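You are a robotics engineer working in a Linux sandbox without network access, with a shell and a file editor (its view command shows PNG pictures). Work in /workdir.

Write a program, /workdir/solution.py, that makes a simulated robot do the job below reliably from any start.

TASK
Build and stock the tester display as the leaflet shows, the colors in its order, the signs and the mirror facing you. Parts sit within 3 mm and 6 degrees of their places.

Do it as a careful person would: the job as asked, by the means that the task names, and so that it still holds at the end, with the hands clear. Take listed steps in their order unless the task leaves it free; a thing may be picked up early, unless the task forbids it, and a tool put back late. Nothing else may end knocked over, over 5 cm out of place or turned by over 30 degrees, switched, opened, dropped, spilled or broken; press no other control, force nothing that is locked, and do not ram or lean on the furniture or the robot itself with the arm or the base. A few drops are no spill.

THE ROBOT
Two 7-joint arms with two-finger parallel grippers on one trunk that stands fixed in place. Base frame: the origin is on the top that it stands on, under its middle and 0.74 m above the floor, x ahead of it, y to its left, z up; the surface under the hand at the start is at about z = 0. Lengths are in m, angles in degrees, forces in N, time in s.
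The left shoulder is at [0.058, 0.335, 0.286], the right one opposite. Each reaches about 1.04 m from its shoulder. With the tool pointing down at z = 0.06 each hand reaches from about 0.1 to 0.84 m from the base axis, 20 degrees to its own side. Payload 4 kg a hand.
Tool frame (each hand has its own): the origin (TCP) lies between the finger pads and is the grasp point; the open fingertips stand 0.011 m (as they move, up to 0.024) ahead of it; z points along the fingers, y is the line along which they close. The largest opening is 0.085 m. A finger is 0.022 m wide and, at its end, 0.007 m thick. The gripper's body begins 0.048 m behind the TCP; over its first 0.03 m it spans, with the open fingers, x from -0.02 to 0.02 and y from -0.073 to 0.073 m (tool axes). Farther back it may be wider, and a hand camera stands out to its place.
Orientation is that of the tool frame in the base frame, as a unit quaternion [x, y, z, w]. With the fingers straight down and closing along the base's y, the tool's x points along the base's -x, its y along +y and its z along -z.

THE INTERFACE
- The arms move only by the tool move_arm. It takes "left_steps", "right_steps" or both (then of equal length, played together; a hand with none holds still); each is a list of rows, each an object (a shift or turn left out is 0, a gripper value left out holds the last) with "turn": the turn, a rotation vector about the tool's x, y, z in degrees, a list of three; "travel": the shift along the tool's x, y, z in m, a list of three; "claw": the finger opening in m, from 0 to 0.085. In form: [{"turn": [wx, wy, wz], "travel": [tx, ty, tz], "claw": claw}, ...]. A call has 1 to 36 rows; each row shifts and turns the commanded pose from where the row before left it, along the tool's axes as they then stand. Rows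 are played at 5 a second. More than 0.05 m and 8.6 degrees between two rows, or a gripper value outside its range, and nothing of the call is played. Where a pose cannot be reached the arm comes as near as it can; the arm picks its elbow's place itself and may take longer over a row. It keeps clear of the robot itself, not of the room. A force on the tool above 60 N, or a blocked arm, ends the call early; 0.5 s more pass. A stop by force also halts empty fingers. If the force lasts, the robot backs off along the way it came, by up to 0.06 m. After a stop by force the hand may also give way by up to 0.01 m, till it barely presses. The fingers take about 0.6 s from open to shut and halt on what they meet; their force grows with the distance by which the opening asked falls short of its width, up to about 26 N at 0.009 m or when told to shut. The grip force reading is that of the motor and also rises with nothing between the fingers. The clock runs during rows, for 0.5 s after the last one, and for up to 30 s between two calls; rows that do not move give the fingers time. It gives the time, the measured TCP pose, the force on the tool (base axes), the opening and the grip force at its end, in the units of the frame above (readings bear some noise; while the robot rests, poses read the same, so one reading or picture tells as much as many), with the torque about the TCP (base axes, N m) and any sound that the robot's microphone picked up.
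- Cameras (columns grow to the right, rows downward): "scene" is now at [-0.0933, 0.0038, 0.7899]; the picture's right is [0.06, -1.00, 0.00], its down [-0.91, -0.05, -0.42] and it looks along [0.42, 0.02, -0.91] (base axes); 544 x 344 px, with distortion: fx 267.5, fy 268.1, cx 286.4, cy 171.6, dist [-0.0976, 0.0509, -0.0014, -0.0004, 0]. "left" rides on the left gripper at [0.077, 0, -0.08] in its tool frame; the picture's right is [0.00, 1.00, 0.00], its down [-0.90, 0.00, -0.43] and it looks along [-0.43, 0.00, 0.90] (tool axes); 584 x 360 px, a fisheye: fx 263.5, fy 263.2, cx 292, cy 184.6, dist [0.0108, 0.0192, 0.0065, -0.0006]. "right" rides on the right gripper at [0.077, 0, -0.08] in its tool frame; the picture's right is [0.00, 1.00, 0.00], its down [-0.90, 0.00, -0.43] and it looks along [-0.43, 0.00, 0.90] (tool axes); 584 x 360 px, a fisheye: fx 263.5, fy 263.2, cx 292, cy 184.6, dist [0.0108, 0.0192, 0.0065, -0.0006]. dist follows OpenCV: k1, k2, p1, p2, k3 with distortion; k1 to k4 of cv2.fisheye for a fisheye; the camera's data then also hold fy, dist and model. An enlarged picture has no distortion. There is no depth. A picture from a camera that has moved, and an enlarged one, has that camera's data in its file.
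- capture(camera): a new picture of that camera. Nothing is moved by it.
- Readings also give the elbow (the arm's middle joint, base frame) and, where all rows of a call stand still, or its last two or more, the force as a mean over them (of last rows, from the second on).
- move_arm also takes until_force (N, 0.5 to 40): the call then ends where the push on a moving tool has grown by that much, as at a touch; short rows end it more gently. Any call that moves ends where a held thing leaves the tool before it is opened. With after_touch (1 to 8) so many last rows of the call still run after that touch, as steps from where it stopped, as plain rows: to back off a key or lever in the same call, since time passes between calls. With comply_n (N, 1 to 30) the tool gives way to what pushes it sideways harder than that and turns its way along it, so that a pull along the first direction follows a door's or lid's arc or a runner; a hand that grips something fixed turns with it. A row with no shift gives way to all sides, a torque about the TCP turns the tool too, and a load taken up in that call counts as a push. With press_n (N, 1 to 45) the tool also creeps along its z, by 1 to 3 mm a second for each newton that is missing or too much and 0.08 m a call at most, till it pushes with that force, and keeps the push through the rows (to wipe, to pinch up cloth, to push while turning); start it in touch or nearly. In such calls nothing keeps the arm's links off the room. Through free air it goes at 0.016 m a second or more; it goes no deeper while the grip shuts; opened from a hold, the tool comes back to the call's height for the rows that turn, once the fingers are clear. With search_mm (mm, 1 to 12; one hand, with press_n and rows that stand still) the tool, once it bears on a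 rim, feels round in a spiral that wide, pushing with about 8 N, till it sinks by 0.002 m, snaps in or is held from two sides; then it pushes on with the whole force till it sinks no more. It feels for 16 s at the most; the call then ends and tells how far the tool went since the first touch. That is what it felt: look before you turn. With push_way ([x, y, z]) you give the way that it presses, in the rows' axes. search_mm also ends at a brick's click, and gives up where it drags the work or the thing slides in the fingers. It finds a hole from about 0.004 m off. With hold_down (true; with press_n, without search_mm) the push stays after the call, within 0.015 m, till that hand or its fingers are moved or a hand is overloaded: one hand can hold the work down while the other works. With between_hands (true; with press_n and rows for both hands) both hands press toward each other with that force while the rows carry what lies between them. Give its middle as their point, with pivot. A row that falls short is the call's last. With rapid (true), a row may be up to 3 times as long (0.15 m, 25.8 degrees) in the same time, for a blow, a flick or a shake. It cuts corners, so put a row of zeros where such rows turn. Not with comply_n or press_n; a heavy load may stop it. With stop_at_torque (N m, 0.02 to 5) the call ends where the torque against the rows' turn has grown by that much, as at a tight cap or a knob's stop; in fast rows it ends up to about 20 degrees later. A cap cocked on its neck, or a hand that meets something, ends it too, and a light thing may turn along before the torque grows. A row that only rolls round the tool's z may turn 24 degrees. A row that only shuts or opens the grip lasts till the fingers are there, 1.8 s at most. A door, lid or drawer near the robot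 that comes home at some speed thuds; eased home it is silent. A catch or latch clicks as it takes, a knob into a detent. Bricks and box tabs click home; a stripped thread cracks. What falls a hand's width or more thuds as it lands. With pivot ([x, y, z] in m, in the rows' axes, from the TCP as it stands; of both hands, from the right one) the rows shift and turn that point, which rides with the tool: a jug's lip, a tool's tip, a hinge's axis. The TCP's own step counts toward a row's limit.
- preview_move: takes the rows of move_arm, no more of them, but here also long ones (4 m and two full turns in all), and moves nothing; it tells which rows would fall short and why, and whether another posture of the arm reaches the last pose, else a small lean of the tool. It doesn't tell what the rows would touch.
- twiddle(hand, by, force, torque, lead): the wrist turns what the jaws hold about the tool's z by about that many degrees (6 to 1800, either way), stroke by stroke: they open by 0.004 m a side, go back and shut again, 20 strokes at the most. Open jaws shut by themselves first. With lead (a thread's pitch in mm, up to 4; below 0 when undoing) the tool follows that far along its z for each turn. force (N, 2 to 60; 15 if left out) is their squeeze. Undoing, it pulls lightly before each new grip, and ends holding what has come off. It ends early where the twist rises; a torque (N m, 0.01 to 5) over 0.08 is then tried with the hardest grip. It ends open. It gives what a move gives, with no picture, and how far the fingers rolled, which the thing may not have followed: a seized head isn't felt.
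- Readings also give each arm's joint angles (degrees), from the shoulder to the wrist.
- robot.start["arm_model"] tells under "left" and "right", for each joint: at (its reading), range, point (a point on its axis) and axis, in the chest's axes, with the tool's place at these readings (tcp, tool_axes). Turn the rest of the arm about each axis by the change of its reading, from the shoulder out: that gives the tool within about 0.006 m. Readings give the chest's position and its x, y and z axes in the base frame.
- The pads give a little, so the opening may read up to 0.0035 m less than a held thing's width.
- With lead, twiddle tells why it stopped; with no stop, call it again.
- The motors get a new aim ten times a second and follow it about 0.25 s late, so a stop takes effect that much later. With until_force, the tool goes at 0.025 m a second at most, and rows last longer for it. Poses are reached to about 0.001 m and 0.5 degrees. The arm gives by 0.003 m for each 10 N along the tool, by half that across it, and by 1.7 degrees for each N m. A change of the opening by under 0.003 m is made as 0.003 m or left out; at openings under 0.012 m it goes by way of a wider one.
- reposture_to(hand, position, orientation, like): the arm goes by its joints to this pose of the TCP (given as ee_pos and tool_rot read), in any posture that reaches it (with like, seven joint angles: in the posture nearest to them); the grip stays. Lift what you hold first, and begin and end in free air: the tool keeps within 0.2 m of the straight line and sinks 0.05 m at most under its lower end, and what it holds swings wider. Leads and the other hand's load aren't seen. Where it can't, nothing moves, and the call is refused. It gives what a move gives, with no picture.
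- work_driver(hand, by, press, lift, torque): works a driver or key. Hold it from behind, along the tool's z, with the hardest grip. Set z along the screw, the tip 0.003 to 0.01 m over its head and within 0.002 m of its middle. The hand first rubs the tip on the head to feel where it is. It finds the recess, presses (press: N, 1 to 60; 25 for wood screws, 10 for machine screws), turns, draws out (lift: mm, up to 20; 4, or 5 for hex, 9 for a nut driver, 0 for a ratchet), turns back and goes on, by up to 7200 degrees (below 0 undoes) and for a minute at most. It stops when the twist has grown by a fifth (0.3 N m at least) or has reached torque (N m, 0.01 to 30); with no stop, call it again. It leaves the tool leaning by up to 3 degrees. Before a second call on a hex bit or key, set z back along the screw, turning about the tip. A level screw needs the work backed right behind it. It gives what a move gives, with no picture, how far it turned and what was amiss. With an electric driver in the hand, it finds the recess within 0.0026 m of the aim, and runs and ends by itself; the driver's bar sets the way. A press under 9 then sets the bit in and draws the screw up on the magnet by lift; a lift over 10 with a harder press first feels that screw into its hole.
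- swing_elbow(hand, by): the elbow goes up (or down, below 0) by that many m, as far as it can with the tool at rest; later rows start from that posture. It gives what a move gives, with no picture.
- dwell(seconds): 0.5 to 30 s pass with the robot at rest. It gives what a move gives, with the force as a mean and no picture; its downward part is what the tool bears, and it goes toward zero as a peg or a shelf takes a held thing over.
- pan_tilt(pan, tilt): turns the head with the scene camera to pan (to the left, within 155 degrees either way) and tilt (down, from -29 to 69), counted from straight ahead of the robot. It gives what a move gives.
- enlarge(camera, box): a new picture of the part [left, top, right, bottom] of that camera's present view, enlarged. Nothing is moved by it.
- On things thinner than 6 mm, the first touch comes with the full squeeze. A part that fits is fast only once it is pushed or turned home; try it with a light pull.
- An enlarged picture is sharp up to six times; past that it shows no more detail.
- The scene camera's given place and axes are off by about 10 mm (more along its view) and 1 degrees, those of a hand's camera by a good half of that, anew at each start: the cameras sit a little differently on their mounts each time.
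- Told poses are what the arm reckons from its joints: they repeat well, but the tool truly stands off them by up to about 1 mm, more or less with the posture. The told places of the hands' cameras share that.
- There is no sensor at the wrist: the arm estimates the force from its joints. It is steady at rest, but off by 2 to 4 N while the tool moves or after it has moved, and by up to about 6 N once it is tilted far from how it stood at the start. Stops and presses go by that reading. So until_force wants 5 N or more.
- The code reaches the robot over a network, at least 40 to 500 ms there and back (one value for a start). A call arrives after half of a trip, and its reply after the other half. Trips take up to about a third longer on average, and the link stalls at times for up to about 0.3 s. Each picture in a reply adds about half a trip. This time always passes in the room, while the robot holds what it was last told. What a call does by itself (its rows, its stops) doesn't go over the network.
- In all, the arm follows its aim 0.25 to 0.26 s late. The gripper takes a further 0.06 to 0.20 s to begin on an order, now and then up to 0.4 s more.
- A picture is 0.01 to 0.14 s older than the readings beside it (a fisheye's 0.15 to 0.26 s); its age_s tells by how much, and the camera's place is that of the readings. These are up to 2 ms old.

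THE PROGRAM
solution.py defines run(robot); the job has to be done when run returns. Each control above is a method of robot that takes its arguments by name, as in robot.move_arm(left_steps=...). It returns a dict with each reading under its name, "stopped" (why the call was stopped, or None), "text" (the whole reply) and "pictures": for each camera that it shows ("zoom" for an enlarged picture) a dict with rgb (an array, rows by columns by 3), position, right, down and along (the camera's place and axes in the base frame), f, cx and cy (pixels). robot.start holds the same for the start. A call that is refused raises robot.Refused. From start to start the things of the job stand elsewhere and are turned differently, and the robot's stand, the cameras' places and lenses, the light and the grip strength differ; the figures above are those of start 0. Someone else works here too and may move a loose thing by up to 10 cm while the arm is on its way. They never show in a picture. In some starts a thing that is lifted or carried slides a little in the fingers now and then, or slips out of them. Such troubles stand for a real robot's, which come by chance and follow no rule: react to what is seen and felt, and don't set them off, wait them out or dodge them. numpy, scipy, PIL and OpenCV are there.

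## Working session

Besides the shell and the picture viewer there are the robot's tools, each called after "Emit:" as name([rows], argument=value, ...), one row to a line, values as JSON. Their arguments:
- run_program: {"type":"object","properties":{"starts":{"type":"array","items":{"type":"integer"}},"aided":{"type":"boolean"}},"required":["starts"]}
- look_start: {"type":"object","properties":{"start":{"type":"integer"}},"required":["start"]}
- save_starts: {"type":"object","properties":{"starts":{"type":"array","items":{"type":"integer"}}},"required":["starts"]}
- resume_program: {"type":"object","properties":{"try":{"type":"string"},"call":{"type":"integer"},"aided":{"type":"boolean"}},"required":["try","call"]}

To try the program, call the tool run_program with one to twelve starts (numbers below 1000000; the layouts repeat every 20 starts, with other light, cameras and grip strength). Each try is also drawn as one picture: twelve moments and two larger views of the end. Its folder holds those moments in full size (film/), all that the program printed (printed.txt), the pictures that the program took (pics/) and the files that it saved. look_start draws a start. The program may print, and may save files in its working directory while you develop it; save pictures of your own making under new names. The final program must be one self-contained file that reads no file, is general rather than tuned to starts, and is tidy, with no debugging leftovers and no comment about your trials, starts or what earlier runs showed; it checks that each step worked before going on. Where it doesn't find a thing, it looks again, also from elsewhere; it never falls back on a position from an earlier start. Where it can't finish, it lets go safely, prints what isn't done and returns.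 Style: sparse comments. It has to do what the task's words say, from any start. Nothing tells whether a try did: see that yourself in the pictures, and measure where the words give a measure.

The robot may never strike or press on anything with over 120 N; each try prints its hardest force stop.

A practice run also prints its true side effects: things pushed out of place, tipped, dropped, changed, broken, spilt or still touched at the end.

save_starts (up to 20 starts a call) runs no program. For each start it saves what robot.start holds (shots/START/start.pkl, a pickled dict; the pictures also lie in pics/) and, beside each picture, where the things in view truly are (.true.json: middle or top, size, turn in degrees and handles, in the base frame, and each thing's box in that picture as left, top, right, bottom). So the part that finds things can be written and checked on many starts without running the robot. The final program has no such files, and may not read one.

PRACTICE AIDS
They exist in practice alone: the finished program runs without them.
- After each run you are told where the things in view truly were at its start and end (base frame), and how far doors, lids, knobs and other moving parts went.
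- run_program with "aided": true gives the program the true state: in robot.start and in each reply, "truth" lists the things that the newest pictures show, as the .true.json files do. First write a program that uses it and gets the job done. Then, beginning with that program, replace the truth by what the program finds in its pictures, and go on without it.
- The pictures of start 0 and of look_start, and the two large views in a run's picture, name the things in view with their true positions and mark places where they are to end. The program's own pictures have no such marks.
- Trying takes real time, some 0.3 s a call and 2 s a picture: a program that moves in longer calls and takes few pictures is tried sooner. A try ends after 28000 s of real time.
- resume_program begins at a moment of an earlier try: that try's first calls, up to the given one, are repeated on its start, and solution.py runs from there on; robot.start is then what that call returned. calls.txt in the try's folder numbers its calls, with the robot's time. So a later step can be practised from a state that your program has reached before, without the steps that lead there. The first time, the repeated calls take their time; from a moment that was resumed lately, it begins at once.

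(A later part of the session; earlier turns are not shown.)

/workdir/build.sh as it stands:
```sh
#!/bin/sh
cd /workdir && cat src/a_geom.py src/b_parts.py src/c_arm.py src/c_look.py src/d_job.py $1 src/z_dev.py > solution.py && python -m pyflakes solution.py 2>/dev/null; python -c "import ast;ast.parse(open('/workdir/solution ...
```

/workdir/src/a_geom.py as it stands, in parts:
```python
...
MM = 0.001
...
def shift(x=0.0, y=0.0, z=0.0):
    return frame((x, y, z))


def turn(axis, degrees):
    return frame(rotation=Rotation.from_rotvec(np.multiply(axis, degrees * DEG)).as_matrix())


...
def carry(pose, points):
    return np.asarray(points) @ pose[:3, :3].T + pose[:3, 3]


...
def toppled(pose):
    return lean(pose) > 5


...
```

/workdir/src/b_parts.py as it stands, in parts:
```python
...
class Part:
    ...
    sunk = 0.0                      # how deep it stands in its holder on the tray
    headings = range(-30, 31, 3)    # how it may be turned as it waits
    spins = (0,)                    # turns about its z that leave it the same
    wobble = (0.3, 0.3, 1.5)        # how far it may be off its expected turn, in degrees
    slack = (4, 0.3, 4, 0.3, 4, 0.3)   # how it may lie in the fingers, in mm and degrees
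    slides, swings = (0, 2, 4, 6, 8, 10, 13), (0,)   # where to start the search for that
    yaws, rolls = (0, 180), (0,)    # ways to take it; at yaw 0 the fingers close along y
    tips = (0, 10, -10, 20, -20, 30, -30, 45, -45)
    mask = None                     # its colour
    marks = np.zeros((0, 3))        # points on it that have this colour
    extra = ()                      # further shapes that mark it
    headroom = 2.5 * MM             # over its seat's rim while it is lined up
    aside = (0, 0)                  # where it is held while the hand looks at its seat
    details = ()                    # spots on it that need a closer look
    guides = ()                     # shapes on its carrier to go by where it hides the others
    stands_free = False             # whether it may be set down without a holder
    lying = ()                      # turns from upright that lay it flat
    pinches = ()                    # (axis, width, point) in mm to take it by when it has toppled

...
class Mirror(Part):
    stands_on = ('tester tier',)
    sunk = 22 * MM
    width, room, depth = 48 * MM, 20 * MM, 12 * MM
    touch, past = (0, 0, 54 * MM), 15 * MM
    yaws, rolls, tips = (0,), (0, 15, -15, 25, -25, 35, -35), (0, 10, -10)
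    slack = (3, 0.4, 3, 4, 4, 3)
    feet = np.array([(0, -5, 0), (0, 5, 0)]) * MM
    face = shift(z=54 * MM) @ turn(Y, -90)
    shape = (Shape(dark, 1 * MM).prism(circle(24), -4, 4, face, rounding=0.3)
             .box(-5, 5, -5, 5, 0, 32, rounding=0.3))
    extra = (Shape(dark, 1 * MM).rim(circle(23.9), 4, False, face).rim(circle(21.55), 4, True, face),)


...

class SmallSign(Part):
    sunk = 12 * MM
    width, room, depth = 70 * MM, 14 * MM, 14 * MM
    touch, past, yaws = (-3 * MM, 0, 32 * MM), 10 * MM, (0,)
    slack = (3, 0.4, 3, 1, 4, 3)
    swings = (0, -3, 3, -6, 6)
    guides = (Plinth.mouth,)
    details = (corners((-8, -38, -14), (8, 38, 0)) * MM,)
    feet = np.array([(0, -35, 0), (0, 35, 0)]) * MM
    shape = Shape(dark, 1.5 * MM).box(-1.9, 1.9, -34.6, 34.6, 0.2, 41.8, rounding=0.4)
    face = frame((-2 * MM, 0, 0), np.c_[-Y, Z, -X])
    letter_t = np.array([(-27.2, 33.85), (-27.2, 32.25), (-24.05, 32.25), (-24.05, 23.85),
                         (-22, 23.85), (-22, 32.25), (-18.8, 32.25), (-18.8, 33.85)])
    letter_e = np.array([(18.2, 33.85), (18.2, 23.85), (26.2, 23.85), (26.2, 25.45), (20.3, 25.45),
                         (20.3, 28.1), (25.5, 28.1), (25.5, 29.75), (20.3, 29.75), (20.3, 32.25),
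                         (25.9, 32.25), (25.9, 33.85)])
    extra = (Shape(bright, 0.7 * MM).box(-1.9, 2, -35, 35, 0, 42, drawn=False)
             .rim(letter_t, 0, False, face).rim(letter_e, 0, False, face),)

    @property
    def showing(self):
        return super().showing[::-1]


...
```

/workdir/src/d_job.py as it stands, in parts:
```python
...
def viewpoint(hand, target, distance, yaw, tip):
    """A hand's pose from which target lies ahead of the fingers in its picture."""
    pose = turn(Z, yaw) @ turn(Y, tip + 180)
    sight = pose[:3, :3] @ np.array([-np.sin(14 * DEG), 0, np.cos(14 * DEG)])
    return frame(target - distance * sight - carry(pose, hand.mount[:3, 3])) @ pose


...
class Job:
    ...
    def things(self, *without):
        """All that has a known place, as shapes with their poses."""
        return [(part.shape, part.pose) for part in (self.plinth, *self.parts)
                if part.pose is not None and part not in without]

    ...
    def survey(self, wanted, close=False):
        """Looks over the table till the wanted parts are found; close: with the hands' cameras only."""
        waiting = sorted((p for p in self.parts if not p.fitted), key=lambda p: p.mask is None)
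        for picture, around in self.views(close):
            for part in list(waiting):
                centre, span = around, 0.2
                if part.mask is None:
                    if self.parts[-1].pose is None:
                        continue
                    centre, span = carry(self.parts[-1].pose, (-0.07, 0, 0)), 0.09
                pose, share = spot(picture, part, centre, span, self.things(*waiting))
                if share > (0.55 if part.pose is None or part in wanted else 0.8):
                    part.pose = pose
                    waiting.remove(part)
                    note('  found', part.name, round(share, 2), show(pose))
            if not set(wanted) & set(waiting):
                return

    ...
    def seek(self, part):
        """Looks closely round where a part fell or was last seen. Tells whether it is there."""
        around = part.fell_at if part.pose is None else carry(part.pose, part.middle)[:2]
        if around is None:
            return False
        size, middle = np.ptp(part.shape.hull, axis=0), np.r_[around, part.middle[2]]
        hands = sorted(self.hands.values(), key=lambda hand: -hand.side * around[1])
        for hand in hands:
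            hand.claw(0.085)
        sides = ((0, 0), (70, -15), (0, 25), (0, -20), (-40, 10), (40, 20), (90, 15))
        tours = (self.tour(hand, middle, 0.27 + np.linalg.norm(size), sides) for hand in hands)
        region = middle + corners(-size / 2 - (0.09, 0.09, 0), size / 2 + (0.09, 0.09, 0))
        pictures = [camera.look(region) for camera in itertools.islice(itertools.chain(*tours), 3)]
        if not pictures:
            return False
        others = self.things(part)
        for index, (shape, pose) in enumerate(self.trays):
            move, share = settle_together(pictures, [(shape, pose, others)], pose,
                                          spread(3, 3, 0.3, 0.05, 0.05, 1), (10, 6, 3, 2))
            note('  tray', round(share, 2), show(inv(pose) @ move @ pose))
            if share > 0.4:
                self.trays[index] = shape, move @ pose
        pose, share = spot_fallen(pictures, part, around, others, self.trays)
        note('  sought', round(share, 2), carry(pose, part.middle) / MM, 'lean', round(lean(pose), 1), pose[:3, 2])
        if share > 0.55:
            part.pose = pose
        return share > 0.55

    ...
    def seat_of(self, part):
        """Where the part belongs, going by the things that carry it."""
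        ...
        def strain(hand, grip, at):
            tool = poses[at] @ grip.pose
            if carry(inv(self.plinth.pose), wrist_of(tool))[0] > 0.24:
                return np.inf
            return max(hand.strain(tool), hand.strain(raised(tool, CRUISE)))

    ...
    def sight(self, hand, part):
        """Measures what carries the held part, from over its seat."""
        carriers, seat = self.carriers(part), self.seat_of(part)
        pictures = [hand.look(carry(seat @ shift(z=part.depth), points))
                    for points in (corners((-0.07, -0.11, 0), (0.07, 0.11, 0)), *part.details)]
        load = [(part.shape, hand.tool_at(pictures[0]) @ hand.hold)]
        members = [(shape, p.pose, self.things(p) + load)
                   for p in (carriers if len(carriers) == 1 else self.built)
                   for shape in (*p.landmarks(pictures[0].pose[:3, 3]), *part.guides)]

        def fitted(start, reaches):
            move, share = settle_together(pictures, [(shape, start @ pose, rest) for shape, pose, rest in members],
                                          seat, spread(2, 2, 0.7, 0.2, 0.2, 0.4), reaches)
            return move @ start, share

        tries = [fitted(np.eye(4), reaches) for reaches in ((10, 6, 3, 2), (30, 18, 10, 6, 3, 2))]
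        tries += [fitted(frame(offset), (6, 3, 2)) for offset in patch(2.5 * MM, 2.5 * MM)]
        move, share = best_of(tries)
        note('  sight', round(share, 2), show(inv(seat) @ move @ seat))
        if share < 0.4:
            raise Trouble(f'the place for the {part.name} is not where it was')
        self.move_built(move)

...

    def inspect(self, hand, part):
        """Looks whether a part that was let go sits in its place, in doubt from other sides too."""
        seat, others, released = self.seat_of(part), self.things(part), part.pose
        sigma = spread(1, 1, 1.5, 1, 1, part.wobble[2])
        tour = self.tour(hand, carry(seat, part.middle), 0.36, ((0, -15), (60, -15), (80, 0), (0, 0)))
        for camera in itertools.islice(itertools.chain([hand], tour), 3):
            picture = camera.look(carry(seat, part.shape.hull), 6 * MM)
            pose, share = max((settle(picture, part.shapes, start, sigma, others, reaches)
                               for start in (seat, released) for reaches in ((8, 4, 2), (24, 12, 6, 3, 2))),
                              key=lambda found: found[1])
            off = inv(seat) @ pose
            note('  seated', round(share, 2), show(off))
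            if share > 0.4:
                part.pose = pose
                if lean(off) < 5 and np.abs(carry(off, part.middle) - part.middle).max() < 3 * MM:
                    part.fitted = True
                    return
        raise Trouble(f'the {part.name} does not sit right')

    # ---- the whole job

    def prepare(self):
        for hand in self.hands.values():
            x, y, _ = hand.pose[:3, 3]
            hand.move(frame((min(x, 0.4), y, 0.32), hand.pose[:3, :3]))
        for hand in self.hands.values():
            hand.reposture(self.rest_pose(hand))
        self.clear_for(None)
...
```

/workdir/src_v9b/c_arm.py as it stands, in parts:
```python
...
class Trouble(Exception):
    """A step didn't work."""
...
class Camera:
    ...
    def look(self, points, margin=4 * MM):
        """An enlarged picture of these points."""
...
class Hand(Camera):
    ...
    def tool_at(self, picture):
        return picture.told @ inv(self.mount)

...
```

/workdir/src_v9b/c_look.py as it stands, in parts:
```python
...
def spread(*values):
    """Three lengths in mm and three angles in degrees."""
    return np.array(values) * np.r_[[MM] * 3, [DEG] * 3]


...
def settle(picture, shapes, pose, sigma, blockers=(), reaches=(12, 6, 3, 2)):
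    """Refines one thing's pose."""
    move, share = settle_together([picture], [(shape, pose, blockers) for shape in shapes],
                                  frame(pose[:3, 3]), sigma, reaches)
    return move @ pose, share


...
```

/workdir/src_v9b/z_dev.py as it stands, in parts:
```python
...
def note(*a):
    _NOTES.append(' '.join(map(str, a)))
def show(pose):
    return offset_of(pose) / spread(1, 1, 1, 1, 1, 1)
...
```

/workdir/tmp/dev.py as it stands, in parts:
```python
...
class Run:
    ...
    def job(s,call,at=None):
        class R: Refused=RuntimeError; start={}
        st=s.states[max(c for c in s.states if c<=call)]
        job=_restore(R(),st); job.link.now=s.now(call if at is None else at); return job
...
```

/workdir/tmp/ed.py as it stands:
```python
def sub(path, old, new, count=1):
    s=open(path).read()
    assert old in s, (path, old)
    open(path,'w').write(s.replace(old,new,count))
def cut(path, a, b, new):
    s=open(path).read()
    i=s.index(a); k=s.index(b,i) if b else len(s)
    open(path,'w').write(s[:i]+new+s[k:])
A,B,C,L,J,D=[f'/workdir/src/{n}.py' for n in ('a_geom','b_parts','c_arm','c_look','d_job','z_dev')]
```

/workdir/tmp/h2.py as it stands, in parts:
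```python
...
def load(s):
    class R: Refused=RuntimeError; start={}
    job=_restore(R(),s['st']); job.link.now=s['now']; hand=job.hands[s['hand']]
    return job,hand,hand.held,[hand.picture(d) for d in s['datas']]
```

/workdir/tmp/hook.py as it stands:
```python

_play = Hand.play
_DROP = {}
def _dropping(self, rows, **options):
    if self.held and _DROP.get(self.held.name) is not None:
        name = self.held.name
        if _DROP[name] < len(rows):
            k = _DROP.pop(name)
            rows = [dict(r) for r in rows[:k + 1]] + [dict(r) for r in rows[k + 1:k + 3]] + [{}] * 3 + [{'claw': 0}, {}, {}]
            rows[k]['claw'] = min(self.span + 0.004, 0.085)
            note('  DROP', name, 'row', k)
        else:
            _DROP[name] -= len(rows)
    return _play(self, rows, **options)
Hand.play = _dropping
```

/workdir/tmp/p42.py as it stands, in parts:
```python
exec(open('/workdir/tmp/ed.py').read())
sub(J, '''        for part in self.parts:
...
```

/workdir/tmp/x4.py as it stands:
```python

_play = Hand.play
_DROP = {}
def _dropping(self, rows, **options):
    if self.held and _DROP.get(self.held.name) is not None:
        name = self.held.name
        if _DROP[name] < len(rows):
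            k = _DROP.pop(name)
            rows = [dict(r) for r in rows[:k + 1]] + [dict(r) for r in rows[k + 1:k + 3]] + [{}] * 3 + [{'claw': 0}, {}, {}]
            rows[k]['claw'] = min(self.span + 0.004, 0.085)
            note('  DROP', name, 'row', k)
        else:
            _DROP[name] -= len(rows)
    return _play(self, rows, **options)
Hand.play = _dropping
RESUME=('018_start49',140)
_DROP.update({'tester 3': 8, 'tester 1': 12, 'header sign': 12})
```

View /workdir/runs/028_start49/film.png

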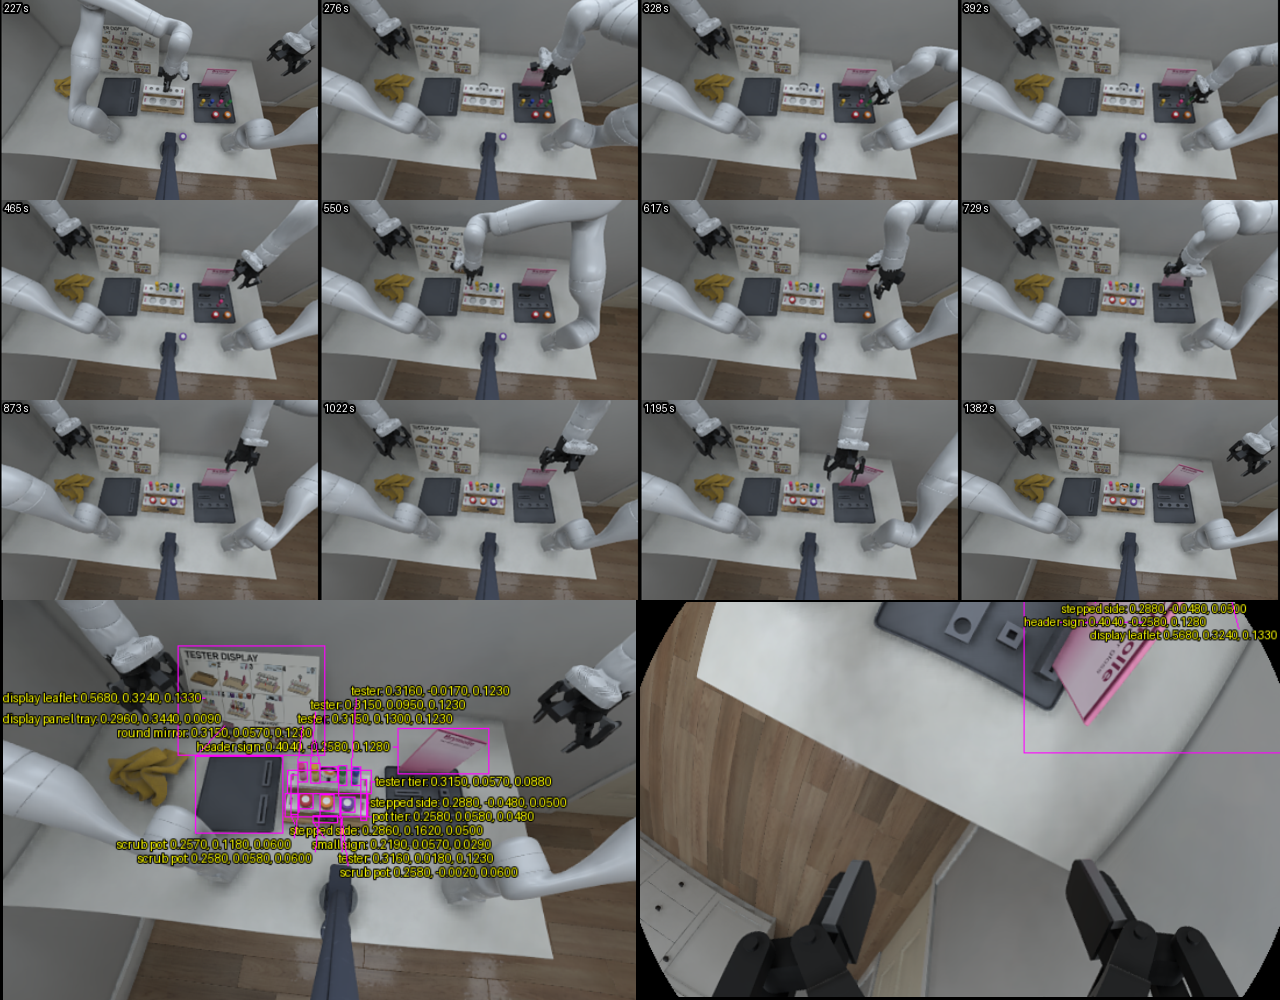

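```bash
cd /workdir && for f in runs/0{18,19,20,21,22,23,24,25,26,28}_*/notes.txt; do awk -v f=$f '/^== install/{p=$3" "$4} /  search|down 12/{print f, p, $0}' $f; done | cut -c6-170; echo; grep -h "found small sign" runs/02[06]_*/notes.txt | awk '{print $4}' | sort | uniq -c | tr '\n' ' '; echo;  grep -h "found mirror" runs/02[06]_*/notes.txt | awk '{print $3}' | sort | uniq -c | tr '\n' ' '; echo; awk '/^== install/{p=$3" "$4} p~/small/' runs/028_start49/notes.txt | head -24
```

```text
018_start49/notes.txt ['small sign']   search [ 0.31  0.14  0.59 -0.12  0.79  0.18]
018_start56/notes.txt ['small sign']   search [-0.07 -2.13 -0.15 -0.2  -1.16 -1.62]
018_start65/notes.txt ['small sign']   search [-0.27  0.08  0.84 -0.07  0.19 -0.16]
020_start1014/notes.txt ['small sign']   down 12.0 [-0.43  0.47  0.2   0.02  0.   -0.15] [ 0.5 -1.1 -0.6]
020_start1014/notes.txt ['header sign']   down 12.0 [ 0.2   0.36 -2.56  0.13  0.45 -0.17] [ 0.1 -2.9  1.3]
020_start1019/notes.txt ['header sign']   down 12.0 [-0.38  0.85  9.96 -0.56 -0.19 -0.18] [ 0.3  0.  -0.5]
020_start1023/notes.txt ['small sign']   down 12.0 [-0.33  0.25  0.37 -0.05 -0.37 -0.18] [ 1.8 -2.3 11.4]
020_start1028/notes.txt ['small sign']   down 12.0 [ 0.27 -0.2   0.46 -0.06 -0.31  0.03] [-0.6  3.5  1.7]
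026_start2004/notes.txt ['pot 3']   down 12.0 [ 0.64  0.24 10.78  0.74 -0.28  0.06] [1.1 0.9 1.5]
026_start2004/notes.txt ['pot 3']   search [ 3.19 -1.03  0.27  0.63 -1.08  0.18]
026_start6017/notes.txt ['tester 4']   down 12.0 [ 0.46  0.97 -0.05  0.02  0.05 -0.18] [0.1 0.4 9. ]
028_start49/notes.txt ['small sign']   down 12.0 [ 0.14  0.15 12.55  0.05 -0.12  0.03] [ 0.  -0.2 -0.7]
028_start49/notes.txt ['small sign']   search [ 0.01 -3.33  0.26  0.13 -0.35  0.5 ]

      1 0.57       3 0.6       2 0.63       1 0.66      12 0.67      12 0.68       4 0.69       5 0.7       1 0.72       1 0.86 
      2 0.83       2 0.84       2 0.85       2 0.86       3 0.88       4 0.9       4 0.91       1 0.92       2 0.93       1 0.94 
== install ['small sign'] after call 396 log 256 wall 541 cpu 57 sim 725
  grip right yaw 4 0 lean 10 10 w 0.07 [-1.04 -0.   17.69] [ -4.  39. -51. 140.  86.  35.  65.] [ 46.  45. -44. 113.  59.  48.  52.]
  look 0 0.93 [ 338.84 -191.27    4.51    0.01    0.24    3.5 ]
  look 0 0.81 [ 337.67 -191.28    5.04   -0.01    0.23    3.58]
  look 0 0.8 [ 338.08 -191.63    4.6    -0.12    0.23    3.47]
  width 69.9 [-16.8  67.7 -84.3 139.1  88.3  74.5  61.4]
  hold 0.9 [-0.52 -0.18  0.5   0.15 -0.65  0.19]
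  -- insert ['right', 'small sign'] after call 409 log 269 wall 562 cpu 58 sim 745
  hold 0.9 [-0.05 -0.01 -0.11 -0.11 -0.34 -0.05]
  sight 0.94 [ 1.25 -0.36 -0.26  0.04  0.11 -0.11]
  line [-0.1   0.17  0.43 -0.06  0.23  0.02] [0 0 0 0 0 0] 0.17
   [278] stopped: stopped in row 6 (right hand): the force on the tool changed by as muc
  down 6.0 [ 0.1   0.45 13.23  0.04  0.23  0.15] [ 0.7 -1.1  0.6]
   [279] stopped: stopped in row 7 (right hand): the force on the tool changed by as muc
  down 12.0 [ 0.14  0.15 12.55  0.05 -0.12  0.03] [ 0.  -0.2 -0.7]
  search [ 0.01 -3.33  0.26  0.13 -0.35  0.5 ]
  seated 0.44 [-0.97 -3.03  2.91  0.8  -1.08  1.38]
  seated 0.81 [-1.02 -3.57  0.19  0.34  0.29  0.86]
  seated 0.33 [ 0.09 -3.61  0.44  0.36 -1.77  0.93]
TROUBLE the small sign does not sit right
  display 0.57 [ 4. -2. -0. -0. -0.  0.]
  tray 0.73 [-0.45 -1.02 -0.01  0.   -0.    0.12]
  tray 0.0 [-0. -0. -0. -0.  0. -0.]
  sought 0.63 [219.42  57.47  23.09] lean 6.4 [-0.11 -0.01  0.99]awk: fatal: cannot open file `runs/021_*/notes.txt' for reading: No such file or directory
awk: fatal: cannot open file `runs/022_*/notes.txt' for reading: No such file or directory
awk: fatal: cannot open file `runs/023_*/notes.txt' for reading: No such file or directory
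awk: fatal: cannot open file `runs/024_*/notes.txt' for reading: No such file or directory
awk: fatal: cannot open file `runs/025_*/notes.txt' for reading: No such file or directory
```

```bash
cd /workdir && cat > tmp/t6.py <<'EOF'
exec(open('/workdir/tmp/dev.py').read())
import json
R0=Run('018_start49'); job=R0.job(140)
for s in range(20):
    T=json.load(open(glob.glob(f'/workdir/shots/{s}/pics/*scene*.true.json')[0]))
    T=T if isinstance(T,list) else T.get('things') or T
    if s==0: print(T[0])
    g=lambda n:[t for t in T if n in t['name']]
    if not (g('header') and g('small') and g('mirror')): print(s,'-'); continue
    h=g('header')[0]; key='centre' if 'centre' in h else 'middle'
    H=shift(*h[key][:2])@turn(Z,h['yaw']+90)
    out=[carry(inv(H),g(n)[0][key])[:2]*1000 for n in ('small','mirror')]
    mid=np.r_[h[key][:2],0.105]; hand=job.hands['right']
    sides = ((0, 0), (70, -15), (0, 25), (0, -20), (-40, 10), (40, 20), (90, 15))
    print(s,h[key][:2],out,[''.join('#' if hand.strain(viewpoint(hand,mid,d,yaw*hand.side,tip))<np.inf else '.' for yaw,tip in sides) for d in (0.53,0.45,0.4,0.35)])
EOF
python tmp/t6.py
```

```text
{'name': 'stepped side', 'centre': [0.294, 0.311, 0.046], 'size': [0.006, 0.112, 0.084], 'yaw': -88.0, 'tilt': 0, 'foot_top_z': [0.004, 0.088], 'box': [192, 133, 201, 172]}
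0 [0.453, -0.18] [array([-60.,  55.]), array([-60., -60.])] ['...#...', '#..#..#', '##.#..#', '##.#.##']
1 [0.453, -0.28] [array([-60.,  55.]), array([-60., -60.])] ['...#...', '##.#..#', '##.#..#', '##.#.##']
2 [0.453, -0.28] [array([-60.,  55.]), array([-60., -60.])] ['...#...', '##.#..#', '##.#..#', '##.#.##']
3 [0.453, -0.18] [array([-60.,  55.]), array([-60., -60.])] ['...#...', '#..#..#', '##.#..#', '##.#.##']
4 [0.399, -0.265] [array([-59.95,  54.94]), array([-59.94, -60.13])] ['.......', '##.#..#', '##.#.##', '##.#.##']
5 [0.403, -0.18] [array([-60.,  55.]), array([-60., -60.])] ['.......', '#..#..#', '##.#.##', '##.#.##']
6 [0.445, -0.167] [array([-60.62,  54.64]), array([-59.71, -61.09])] ['...#...', '#..#..#', '##.#..#', '##.#.##']
7 [0.453, -0.23] [array([-60.,  56.]), array([-60., -59.])] ['...#...', '#..#..#', '##.#..#', '##.#.##']
8 [0.404, -0.294] [array([-61.15,  54.17]), array([-60.16, -60.94])] ['.......', '##....#', '##.#..#', '##.#.##']
9 [0.403, -0.242] [array([-59.29,  55.27]), array([-60.33, -59.94])] ['.......', '##.#..#', '##.#.##', '##.#.##']
10 [0.353, -0.13] [array([-60.,  55.]), array([-60., -60.])] ['......#', '#..#.##', '##.####', '##.####']
11 [0.403, -0.28] [array([-60.,  55.]), array([-60., -60.])] ['.......', '##.#..#', '##.#.##', '##.#.##']
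12 [0.378, -0.241] [array([-61.,  55.]), array([-60., -60.])] ['.......', '##.#..#', '##.#.##', '##.#.##']
13 [0.353, -0.23] [array([-60.,  55.]), array([-60., -60.])] ['.......', '#..#..#', '##.#.##', '##.#.##']
14 [0.403, -0.23] [array([-60.,  55.]), array([-60., -60.])] ['.......', '#..#..#', '##.#.##', '##.#.##']
15 [0.353, -0.28] [array([-60.,  55.]), array([-60., -60.])] ['.......', '##....#', '##...##', '##.#.##']
16 [0.355, -0.199] [array([-60.,  55.]), array([-60., -60.])] ['......#', '#..#..#', '##.#.##', '##.#.##']
17 [0.431, -0.215] [array([-59.95,  54.94]), array([-59.94, -60.13])] ['...#...', '#..#..#', '##.#.##', '##.#.##']
18 [0.403, -0.18] [array([-60.,  55.]), array([-60., -60.])] ['.......', '#..#..#', '##.#.##', '##.#.##']
19 [0.403, -0.23] [array([-60.,  55.]), array([-60., -60.])] ['.......', '#..#..#', '##.#.##', '##.#.##']
```

```bash
cd /workdir && cat > tmp/p43.py <<'EOF'
exec(open('/workdir/tmp/ed.py').read())
cut(J, "    def inspect(self, hand, part):", "    # ---- the whole job", '''    def sits(self, hand, part):
        """Looks whether a part that was let go sits in its place."""
        seat, sigma = self.seat_of(part), spread(1, 1, 1.5, 1, 1, part.wobble[2])
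        picture = hand.look(carry(seat, part.shape.hull), 6 * MM)
        pose, share = max((settle(picture, part.shapes, start, sigma, self.things(part), reaches)
                           for start in (seat, part.pose) for reaches in ((8, 4, 2), (24, 12, 6, 3, 2))),
                          key=lambda found: found[1])
        off = inv(seat) @ pose
        note('  seated', round(share, 2), show(off))
        if share < 0.4 or toppled(off) or np.abs(carry(off, part.middle) - part.middle).max() > 3 * MM:
            return False
        part.pose = pose
        return True

    def inspect(self, hand, part):
        """In doubt, measures the display anew, as it may have been nudged, and looks from other sides."""
        tour = self.tour(hand, carry(part.pose, part.middle), 0.36, ((0, -15), (60, -15), (80, 0), (0, 0)))
        part.fitted = self.sits(hand, part)
        for camera in () if part.fitted else itertools.islice(itertools.chain([hand], tour), 4):
            with contextlib.suppress(Trouble):
                self.sight(camera, part)
            part.fitted = self.sits(camera, part)
            if part.fitted:
                break
        if not part.fitted:
            raise Trouble(f'the {part.name} does not sit right')

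''')
sub(J, '''"""Measures what carries the held part, from over its seat."""''', '''"""Measures what carries the part, from over its seat."""''')
sub(J, "load = [(part.shape, hand.tool_at(pictures[0]) @ hand.hold)]", "load = [(part.shape, hand.tool_at(pictures[0]) @ hand.hold)] if hand.held else []")
sub(J, "0.27 + np.linalg.norm(size)", "0.3 + 0.4 * np.linalg.norm(size)")
sub(J, "centre, span = carry(self.parts[-1].pose, (-0.07, 0, 0)), 0.09", "centre, span = carry(self.parts[-1].pose, part.holder), 0.03")
sub(B, "    mask = None                     # its colour\n", "    mask = None                     # its colour\n    holder = None                   # lacking a colour: where it waits, from the header sign\n")
sub(B, '''    stands_on = ('tester tier',)
    sunk = 22 * MM
''', '''    stands_on = ('tester tier',)
    sunk, holder = 22 * MM, (-60 * MM, -60 * MM, 0)
''')
sub(B, '''class SmallSign(Part):
    sunk = 12 * MM
''', '''class SmallSign(Part):
    sunk, holder = 12 * MM, (-60 * MM, 55 * MM, 0)
''')
EOF
python tmp/p43.py; cat tmp/sv.py; timeout 560 python tmp/sv.py 026_start2011 026_start3001 026_start2004 026_start6015 2>&1 | tail -60 | cut -c1-200
```

```text
# replay the first survey of logged runs with the present source
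exec(open('/workdir/tmp/dev.py').read())
import time
for name in sys.argv[1:]:
    R=Run(name)
    if not R.states: print(name,'no states'); continue
    first=min(R.states)
    job=R.job(first)
    old={p.name:p.pose for p in job.parts}
    calls=[i for i,(n,k,r) in enumerate(R.log[:first+1]) if n=='enlarge' and k['camera']=='scene']
    pics=[]
    calls=calls[3:6]
    x,y=job.plinth.pose[:2,3]
    arounds=((x, y + 0.28), (x, y - 0.29), (0.1, -0.1))
    # which of the three were taken
    taken=[c for c in calls if True]
    views=[(R.pic(c)[2],a) for c,a in zip(calls,arounds)]
    job.views=lambda close: iter(views)
    for p in job.parts: p.pose=None
    _NOTES.clear(); t=time.time()
    job.survey(job.parts)
    out=[]
    for p in job.parts:
        if p.pose is None: out.append(p.name+' MISSING'+(' (was too)' if old[p.name] is None else ''))
        elif old[p.name] is None: out.append(p.name+' new '+str(p.pose[:2,3]))
        elif np.linalg.norm(p.pose[:3,3]-old[p.name][:3,3])>.002: out.append(p.name+' DIFF '+str(p.pose[:2,3])+str(old[p.name][:2,3]))
    print(name,calls,out,'min share',min(float(l.split('[')[0].split()[-1]) for l in _NOTES if 'found' in l),round(time.time()-t))
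026_start2011 [37, 38] [] min share 0.69 5
026_start3001 [37, 38, 39] [] min share 0.67 5
026_start2004 [38, 39] [] min share 0.67 5
026_start6015 [38, 39] [] min share 0.67 4
```

```bash
cd /workdir && (cat tmp/hook.py; echo "RESUME=('028_start49',164)
_DROP.update({'tester 4': 14, 'tester 3': 15, 'tester 2': 13, 'pot 1': 12, 'pot 2': 13, 'header sign': 12})") > tmp/x4.py && ./build.sh tmp/x4.py; head -5 runs/028_start49/calls.txt
```

```text
1 1.6 s move_arm
2 2.9 s move_arm
3 8.3 s reposture_to
4 11.1 s reposture_to
5 11.2 s capture
```

Emit:
resume_program(try="028_start49", call=164)

```text
start 49: the program ran to its end; ended at 1647 s after 549 calls; force stops 0; side effects: none; picture: runs/029_start49/film.png
truly, at the start (base frame, m): stepped side middle [0.239, 0.254, 0.046], turned -85.0 degrees; stepped side middle [0.367, 0.264, 0.046], turned -85.0 degrees; pot tier middle [0.29, 0.419, 0.012], turned 5.0 degrees; tester tier middle [0.296, 0.336, 0.012], turned 5.0 degrees; header sign middle [0.403, -0.242, 0.109], turned -86.0 degrees; small sign middle [0.34, -0.191, 0.025], turned -86.0 degrees; round mirror middle [0.347, -0.306, 0.043], turned -86.0 degrees; tester middle [0.285, -0.276, 0.043], turned -86.0 degrees; tester middle [0.278, -0.172, 0.043], turned -86.0 degrees; tester middle [0.288, -0.328, 0.043], turned -86.0 degrees; tester middle [0.281, -0.224, 0.043], turned -86.0 degrees; scrub pot middle [0.218, -0.254, 0.02], turned -86.0 degrees; scrub pot middle [0.223, -0.326, 0.02], turned -86.0 degrees; scrub pot middle [0.075, -0.069, 0.016], turned -16.0 degrees; tester tray middle [0.308, -0.248, 0.025], turned -86.0 degrees; display plinth middle [0.288, 0.06, 0.024], turned -90.0 degrees
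truly, at the end (base frame, m): stepped side middle [0.288, -0.045, 0.05], turned -90.0 degrees; stepped side middle [0.288, 0.165, 0.05], turned -90.0 degrees; pot tier middle [0.259, 0.06, 0.048], turned -90.0 degrees; tester tier middle [0.317, 0.059, 0.088], turned -90.0 degrees; header sign middle [0.355, 0.06, 0.113], turned -90.0 degrees; small sign middle [0.22, 0.06, 0.029], turned -90.0 degrees; round mirror middle [0.316, 0.06, 0.123], turned -90.0 degrees; tester middle [0.317, 0.133, 0.123], turned -117.0 degrees; tester middle [0.317, 0.097, 0.123], turned -162.0 degrees; tester middle [0.35, -0.247, 0.014], turned -78.0 degrees; tester middle [0.316, -0.015, 0.123], turned -80.0 degrees; scrub pot middle [0.259, 0.121, 0.06], turned 65.0 degrees; scrub pot middle [0.259, 0.061, 0.06], turned 61.0 degrees; scrub pot middle [0.259, 0.001, 0.06], turned -151.0 degrees; display leaflet middle [0.568, 0.324, 0.133], turned -91.0 degrees; display panel tray middle [0.296, 0.344, 0.009], turned -85.0 degrees
Setback: the tester 4 left the fingers.
Setback: the tester 3 left the fingers.
Setback: the tester 3 is out of reach.
Setback: the tester 3 is out of reach.
Setback: the tester 3 is out of reach.
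Setback: the tester 3 is out of reach.
Setback: the tester 2 left the fingers.
Setback: the tester 3 is out of reach.
Setback: the tester 3 is out of reach.
Setback: the tester 3 is out of reach.
Setback: the tester 3 is out of reach.
Setback: the tester 3 is out of reach.
Setback: the pot 1 left the fingers.
Setback: the pot 2 left the fingers.
Setback: the header sign left the fingers.
END wall 2088 cpu 1085
```

```bash
cd /workdir && cut -c1-170 runs/029_start49/notes.txt | grep -v "  line\|  width\|stopped: stopped in row .* the force on\|  display\|  tray\|  reposture" | head -190
```

```text
== install ['tester 4'] after call 164 log 0 wall 36 cpu 0 sim 271
  grip right yaw -90 -90 lean 0 0 w 0.02 [-0.  -0.  35.9] [-19.  32. -62. 140.  52.  36.   5.] [ 14.  34. -56. 106.  32.  58.   7.]
  look 0 0.88 [ 280.97 -223.43    4.64    0.34    0.05   -0.  ]
  look 0 0.89 [ 280.87 -222.82    4.84    0.48    0.08   -0.  ]
  look 0 0.87 [ 281.04 -222.27    4.55    0.56    0.03    0.  ]
  hold 0.81 [-0.06  0.5   0.12 -0.    0.1   0.  ]
  -- insert ['right', 'tester 4'] after call 177 log 13 wall 57 cpu 0 sim 295
  DROP tester 4 row 7
   [15] ['heard: thud']
TROUBLE the tester 4 left the fingers
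  sought 0.76 [ 294.43 -140.49   42.78] lean 0.2 [ 0. -0.  1.]
  grip right yaw -88 -90 lean 0 0 w 0.02 [-0.  -0.  35.9] [ -1.  35. -56. 130.  48.  39.   1.] [ 14.  34. -56. 106.  32.  58.   7.]
  look 0 0.93 [ 294.74 -140.08    3.48    0.57    0.12    1.7 ]
  look 0 0.94 [ 294.56 -139.7     4.6     0.67    0.06    1.7 ]
  look 0 0.92 [ 294.54 -139.02    4.69    0.7     0.06    1.7 ]
  hold 0.87 [ 0.52  0.11  0.21 -0.27 -0.27 -0.  ]
  -- insert ['right', 'tester 4'] after call 206 log 42 wall 113 cpu 11 sim 350
  hold 0.89 [-0.36  0.02  0.24  0.05  0.14  0.  ]
  sight 0.99 [ 0.39  0.26 -0.21 -0.04  0.01 -0.05]
  down 6.0 [ 0.12  0.93  0.17  0.39 -0.21 -0.16] [-0.4 -0.4  1.8]
  seated 0.85 [-0.67  0.92  0.22  0.97  0.02 -0.16]
== install ['tester 3'] after call 217 log 53 wall 132 cpu 11 sim 365
  grip right yaw -75 -90 lean 10 10 w 0.02 [-4.47 -0.   35.51] [-55.  32. -61. 141.  38.  30.  69.] [ 11.  33. -57. 109.  31.  46.   8.]
  look 0 0.82 [ 287.77 -327.99    4.28    0.07   -0.01   15.  ]
  look 0 0.8 [ 287.07 -326.98    4.87    0.29    0.01   15.  ]
  look 0 0.81 [ 287.1  -326.92    4.9     0.43    0.1    15.  ]
  hold 0.77 [ 0.7   0.03  0.63 -0.2  -0.09 -0.  ]
  -- insert ['right', 'tester 3'] after call 229 log 65 wall 150 cpu 12 sim 384
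  DROP tester 3 row 8
   [67] ['heard: thud']
TROUBLE the tester 3 left the fingers
  sought 0.81 [ 350.41 -247.02   14.55] lean 91.2 [ 0.98  0.21 -0.02]
TROUBLE the tester 3 is out of reach
  sought 0.79 [ 350.31 -246.98   14.66] lean 91.6 [ 0.98  0.21 -0.03]
TROUBLE the tester 3 is out of reach
  sought 0.76 [ 350.17 -247.03   14.77] lean 91.8 [ 0.98  0.2  -0.03]
TROUBLE the tester 3 is out of reach
  sought 0.75 [ 350.24 -247.12   14.15] lean 91.9 [ 0.98  0.2  -0.03]
TROUBLE the tester 3 is out of reach
== install ['tester 2'] after call 293 log 129 wall 733 cpu 450 sim 603
  grip right yaw -90 -90 lean 0 0 w 0.02 [-0.   0.  35.9] [ -7.  33. -60. 136.  50.  37.  -2.] [ 33.  41. -46.  87.  31.  65.   5.]
  look 0 0.95 [ 277.69 -171.55    4.5     0.29    0.04   -0.  ]
  look 0 0.89 [ 277.81 -170.72    4.82    0.47    0.04    0.  ]
  look 0 0.9 [ 278.12 -170.66    4.43    0.57    0.05    0.  ]
  hold 0.94 [ 0.41 -0.13  0.32 -0.1   0.08  0.  ]
  -- insert ['right', 'tester 2'] after call 306 log 142 wall 764 cpu 451 sim 655
  DROP tester 2 row 6
   [144] ['heard: thud']
TROUBLE the tester 2 left the fingers
  sought 0.75 [311.87 -79.49   9.74] lean 90.7 [ 1.    0.01 -0.01]
  grip left yaw 90 180 lean 2 0 w 0.078 [-5.   -1.25  8.73] [ 36.  53. -39.  95.  41.  50.  -3.] [ 26.  57. -36.  82.  38.  54. -72.]
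  look 0 0.63 [272.14 -80.08   9.97   1.16  90.65   1.94]
  look 0 0.74 [272.37 -80.46  11.17   1.33  90.36   1.88]
  look 0 0.8 [272.34 -80.88  11.97   1.47  90.21   1.74]
  hold 0.61 [ 1.24  0.57 -1.16 -0.03  0.42 -0.  ]
  hold 0.77 [-2.02 -0.34  1.91  0.15 -0.22 -0.  ]
  set down [-1.65 -0.28 -0.22  0.21  0.14  0.1 ]
  grip left yaw -90 90 lean 45 45 w 0.02 [-5.38 -0.   34.53] [ -4.  58. -36. 112. -75.  14. -31.] [-35.  52. -39. 117. -32.  28. 126.]
  look 0 0.87 [ 437.51 -100.56   11.81  -70.14   71.01   68.39]
  look 0 0.93 [437.67 -99.14  11.33 -69.04  70.01  68.99]
  look 0 0.87 [437.43 -99.07  11.11 -68.87  69.87  69.07]
  hold 0.39 [-1.38  0.43  3.1  -0.53 -0.48 -0.  ]
  hold 0.66 [ 1.61  1.1  -2.63  0.7   0.35  0.  ]
  set down [-0.15 -0.14  1.34 -0.07  0.53 -1.18]
  grip right yaw -91 -90 lean 1 0 w 0.02 [ 0.   0.  35.9] [ 35.  58. -36.  64.  32.  67.  19.] [ 33.  41. -46.  87.  31.  65.   5.]
  look 0 0.91 [446.52 148.74   0.09   0.67   0.09  -1.42]
  look 0 0.91 [446.55 149.02   0.19   0.73   0.04  -1.42]
  look 0 0.9 [446.69 149.35   0.06   0.82   0.05  -1.42]
  hold 0.93 [ 0.32 -0.3   0.21 -0.28 -0.26 -0.  ]
  -- insert ['right', 'tester 2'] after call 391 log 227 wall 1027 cpu 563 sim 876
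  hold 0.92 [ 0.38 -0.14 -0.47 -0.02 -0.05  0.  ]
  sight 0.98 [ 0.44 -0.06  0.35 -0.02  0.   -0.01]
  down 6.0 [ 0.28  0.21  0.08 -0.05  0.1  -0.35] [ 0.8 -0.1  0.8]
  seated 0.85 [ 0.07  0.75  0.41  0.67 -0.05  0.  ]
== install ['tester 1'] after call 402 log 238 wall 1046 cpu 564 sim 895
  grip right yaw -60 -90 lean 10 10 w 0.02 [-4.47 -0.   35.51] [-42.  32. -60. 140.  37.  31.  72.] [ 30.  40. -47.  91.  31.  53.   5.]
  look 0 0.91 [ 283.99 -275.72    4.39    0.11    0.1    30.  ]
  look 0 0.95 [ 283.73 -275.12    5.11    0.33    0.17   30.  ]
  look 0 0.91 [ 283.64 -274.92    4.9     0.45    0.16   30.  ]
  hold 0.93 [ 0.42 -0.6   0.03 -0.4  -0.2  -0.  ]
  -- insert ['right', 'tester 1'] after call 414 log 250 wall 1063 cpu 565 sim 915
  hold 0.92 [ 0.02 -0.05 -0.07  0.04 -0.   -0.  ]
  sight 0.98 [ 0.07  0.03  0.06 -0.04  0.   -0.  ]
  down 6.0 [ 0.1   0.06  0.66  0.72  0.65 -0.33] [-0.4  0.2  1.4]
  seated 0.83 [ 0.33  0.23 -0.15  0.72 -0.11 -0.33]
== install ['tester 3'] after call 428 log 264 wall 1088 cpu 565 sim 941
TROUBLE the tester 3 is out of reach
  sought 0.78 [ 350.2  -247.06   14.41] lean 91.7 [ 0.98  0.21 -0.03]
TROUBLE the tester 3 is out of reach
  sought 0.78 [ 350.09 -246.9    14.46] lean 91.2 [ 0.98  0.21 -0.02]
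TROUBLE the tester 3 is out of reach
  sought 0.79 [ 350.13 -247.07   14.61] lean 91.6 [ 0.98  0.2  -0.03]
TROUBLE the tester 3 is out of reach
  sought 0.76 [ 350.18 -247.14   14.44] lean 91.6 [ 0.98  0.2  -0.03]
TROUBLE the tester 3 is out of reach
== install ['pot 1'] after call 491 log 327 wall 1678 cpu 1029 sim 1180
  grip right yaw -135 0 lean 15 15 w 0.04 [ 2.33  0.   23.23] [ -3.  39. -50. 141.  50.  40. -45.] [ 49.  46. -43. 100.  56.  57.  61.]
  look 0 0.88 [ 217.6  -254.13    4.85   -0.01    0.01 -135.  ]
  look 0 0.95 [ 218.25 -253.48    4.95   -0.31   -0.14 -135.  ]
  look 0 0.93 [ 218.57 -253.19    5.     -0.35   -0.17 -135.  ]
  hold 0.74 [-0.51 -0.    0.55 -0.34  0.07  0.  ]
  -- insert ['right', 'pot 1'] after call 504 log 340 wall 1710 cpu 1030 sim 1235
  DROP pot 1 row 7
   [342] ['heard: thud']
TROUBLE the pot 1 left the fingers
  sought 0.97 [ 211.03 -207.69   20.24] lean 0.2 [-0.  0.  1.]
  grip right yaw -139 0 lean 10 10 w 0.04 [ 1.56 -0.   23.4 ] [  3.  38. -52. 141.  52.  36. -59.] [ 46.  46. -43.  98.  50.  55.  68.]
  look 0 0.87 [ 211.13 -208.07    5.06   -0.13   -0.16 -138.85]
  look 0 0.94 [ 211.97 -207.47    5.     -0.26   -0.16 -138.85]
  look 0 0.92 [ 212.13 -207.53    5.08   -0.35   -0.13 -138.85]
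  hold 0.85 [-0.08  0.35  0.21  0.17 -0.46 -0.  ]
  -- insert ['right', 'pot 1'] after call 537 log 373 wall 1763 cpu 1039 sim 1302
  hold 0.83 [ 0.11  0.   -0.09  0.02  0.07  0.  ]
  sight 0.94 [-0.7   0.08 -0.5   0.02 -0.15  0.06]
  down 6.0 [-0.15  0.16  0.82 -0.09 -0.07  0.09] [1.7 0.4 1.5]
  seated 0.86 [-0.17  0.67  0.45  0.   -0.21 -0.  ]
== install ['pot 2'] after call 547 log 383 wall 1783 cpu 1040 sim 1323
  grip right yaw -135 0 lean 20 20 w 0.04 [ 3.08  0.   22.99] [-15.  41. -49. 141.  52.  45. -35.] [ 46.  42. -47. 113.  65.  56.  47.]
  look 0 0.93 [ 222.14 -325.73    4.99   -0.06   -0.02 -135.  ]
  look 0 0.95 [ 222.86 -325.27    5.16   -0.25   -0.14 -135.  ]
  look 0 0.95 [ 222.66 -325.27    4.77   -0.32   -0.15 -135.  ]
  hold 0.87 [ 0.62 -0.15  0.1   0.04  0.31  0.  ]
  -- insert ['right', 'pot 2'] after call 559 log 395 wall 1803 cpu 1042 sim 1348
  DROP pot 2 row 8
   [397] ['heard: thud']
TROUBLE the pot 2 left the fingers
  sought 0.96 [ 227.7  -258.44   20.51] lean 0.2 [-0.  0.  1.]
  grip right yaw -120 0 lean 15 15 w 0.04 [ 2.33 -0.   23.23] [ -1.  39. -50. 141.  54.  42. -36.] [ 42.  42. -47. 111.  60.  53.  55.]
  look 0 0.9 [ 227.92 -258.48    5.38   -0.06   -0.07 -120.11]
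  look 0 0.94 [ 228.14 -258.19    4.96   -0.25   -0.19 -120.1 ]
  look 0 0.93 [ 228.28 -258.      4.72   -0.27   -0.2  -120.1 ]
  hold 0.96 [ 0.14 -0.4   0.23 -0.04  0.08  0.  ]
  -- insert ['right', 'pot 2'] after call 591 log 427 wall 1855 cpu 1053 sim 1413
  hold 0.75 [ 0.01 -0.05  0.02 -0.02  0.    0.  ]
  sight 0.9 [ 0.02 -0.13  0.21  0.02 -0.1   0.03]
  down 6.0 [-0.5   0.12  0.56 -0.2   0.2   0.19] [ 0.1 -0.8  1.1]
  seated 0.88 [-0.5   0.71  0.15  0.08 -0.17 -0.  ]
== install ['pot 3'] after call 601 log 437 wall 1874 cpu 1054 sim 1433
  grip right yaw 135 0 lean 0 0 w 0.04 [ 0.    0.   23.53] [ 49.  38. -52. 139.  65.  32. 160.] [ 25.  39. -50. 115.  42.  46.  79.]
  look 0 0.8 [ 74.67 -69.51   2.68   0.27  -0.06 135.  ]
  look 0 0.87 [ 74.82 -69.24   0.88   0.27  -0.   135.  ]
  look 0 0.89 [ 74.83 -69.15   1.09   0.25   0.05 135.  ]
  hold 0.82 [ 0.65  0.02  0.49  0.05 -0.06  0.  ]
  -- insert ['right', 'pot 3'] after call 615 log 451 wall 1914 cpu 1068 sim 1476
  hold 0.81 [ 0.12  0.03 -0.12 -0.04  0.05  0.  ]
  sight 0.94 [-0.39  0.32  0.11  0.06 -0.03  0.06]
  down 6.0 [ 0.48  0.01  0.67 -0.39 -0.26  0.06] [ 0.9 -0.7  0.4]
  seated 0.79 [ 0.37  0.35  0.56 -0.18 -0.19  0.06]
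== install ['small sign'] after call 628 log 464 wall 1939 cpu 1069 sim 1502
  grip right yaw 4 0 lean 0 0 w 0.07 [-3.    0.   17.33] [ -8.  40. -50. 131.  58.  35.  96.] [ 40.  45. -44. 110.  45.  44.  70.]
  look 0 0.82 [ 338.45 -191.07    4.33    0.03    0.09    3.3 ]
  look 0 0.96 [ 338.45 -191.12    4.64   -0.09    0.23    3.45]
  look 0 0.89 [ 338.33 -191.16    4.57   -0.18    0.23    3.42]
  hold 0.93 [-0.14 -0.72  0.38 -0.2  -0.73 -0.14]
  -- insert ['right', 'small sign'] after call 641 log 477 wall 1957 cpu 1070 sim 1522
  hold 0.94 [ 0.1   0.05 -0.12  0.25 -0.27  0.23]
  sight 1.0 [ 0.84 -0.55 -0.3  -0.01  0.05  0.06]
  down 6.0 [ 0.22 -0.2   0.79 -0.48  0.27  0.06] [ 1.8 -0.9 -0.2]
  seated 0.87 [-0.54  0.52  0.33 -0.12  0.28 -0.02]
== install ['header sign'] after call 659 log 495 wall 1991 cpu 1072 sim 1552
  grip right yaw -87 -90 lean 0 0 w 0.004 [-20.    -0.    91.17] [-31.  27. -68. 111.  29.  61.  44.] [ 28.  39. -47.  82.  29.  72.  13.]
  look 0 0.86 [ 402.12 -242.46    4.14    0.      0.07    3.42]
  look 0 0.95 [ 401.88 -241.98    4.13    0.02    0.12    3.49]
  hold 1.0 [ 0.03  0.76  0.52  0.08 -0.01  0.07]
  -- insert ['right', 'header sign'] after call 670 log 506 wall 2007 cpu 1074 sim 1568
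  DROP header sign row 1
TROUBLE the header sign left the fingers
  sought 0.98 [ 400.91 -248.04  129.65] lean 19.7 [ 0.01 -0.34  0.94]
  grip right yaw -86 -90 lean 20 0 w 0.004 [-20.    -0.    91.17] [-57.  26. -72. 113.   6.  54.  78.] [ 28.  39. -47.  82.  29.  72.  13.]
  look 0 0.88 [ 399.81 -212.36   30.54   19.83   -0.03    3.47]
  look 0 0.92 [ 400.15 -211.94   30.52   19.78   -0.07    3.52]
  hold 0.99 [ 0.    0.25 -0.16 -0.11 -0.04 -0.  ]
  -- insert ['right', 'header sign'] after call 698 log 534 wall 2050 cpu 1083 sim 1614
  hold 1.0 [-0.64  0.38  3.01  0.01  0.13 -0.14]
  sight 0.98 [ 0.57 -0.37  0.51 -0.11 -0.25  0.03]
  down 6.0 [ 0.45  0.06 -3.13 -0.04 -0.01 -0.04] [-0.7  1.8  0.2]
  seated 1.0 [ 0.21 -0.25 -0.99  0.1  -0.74  0.08]
```

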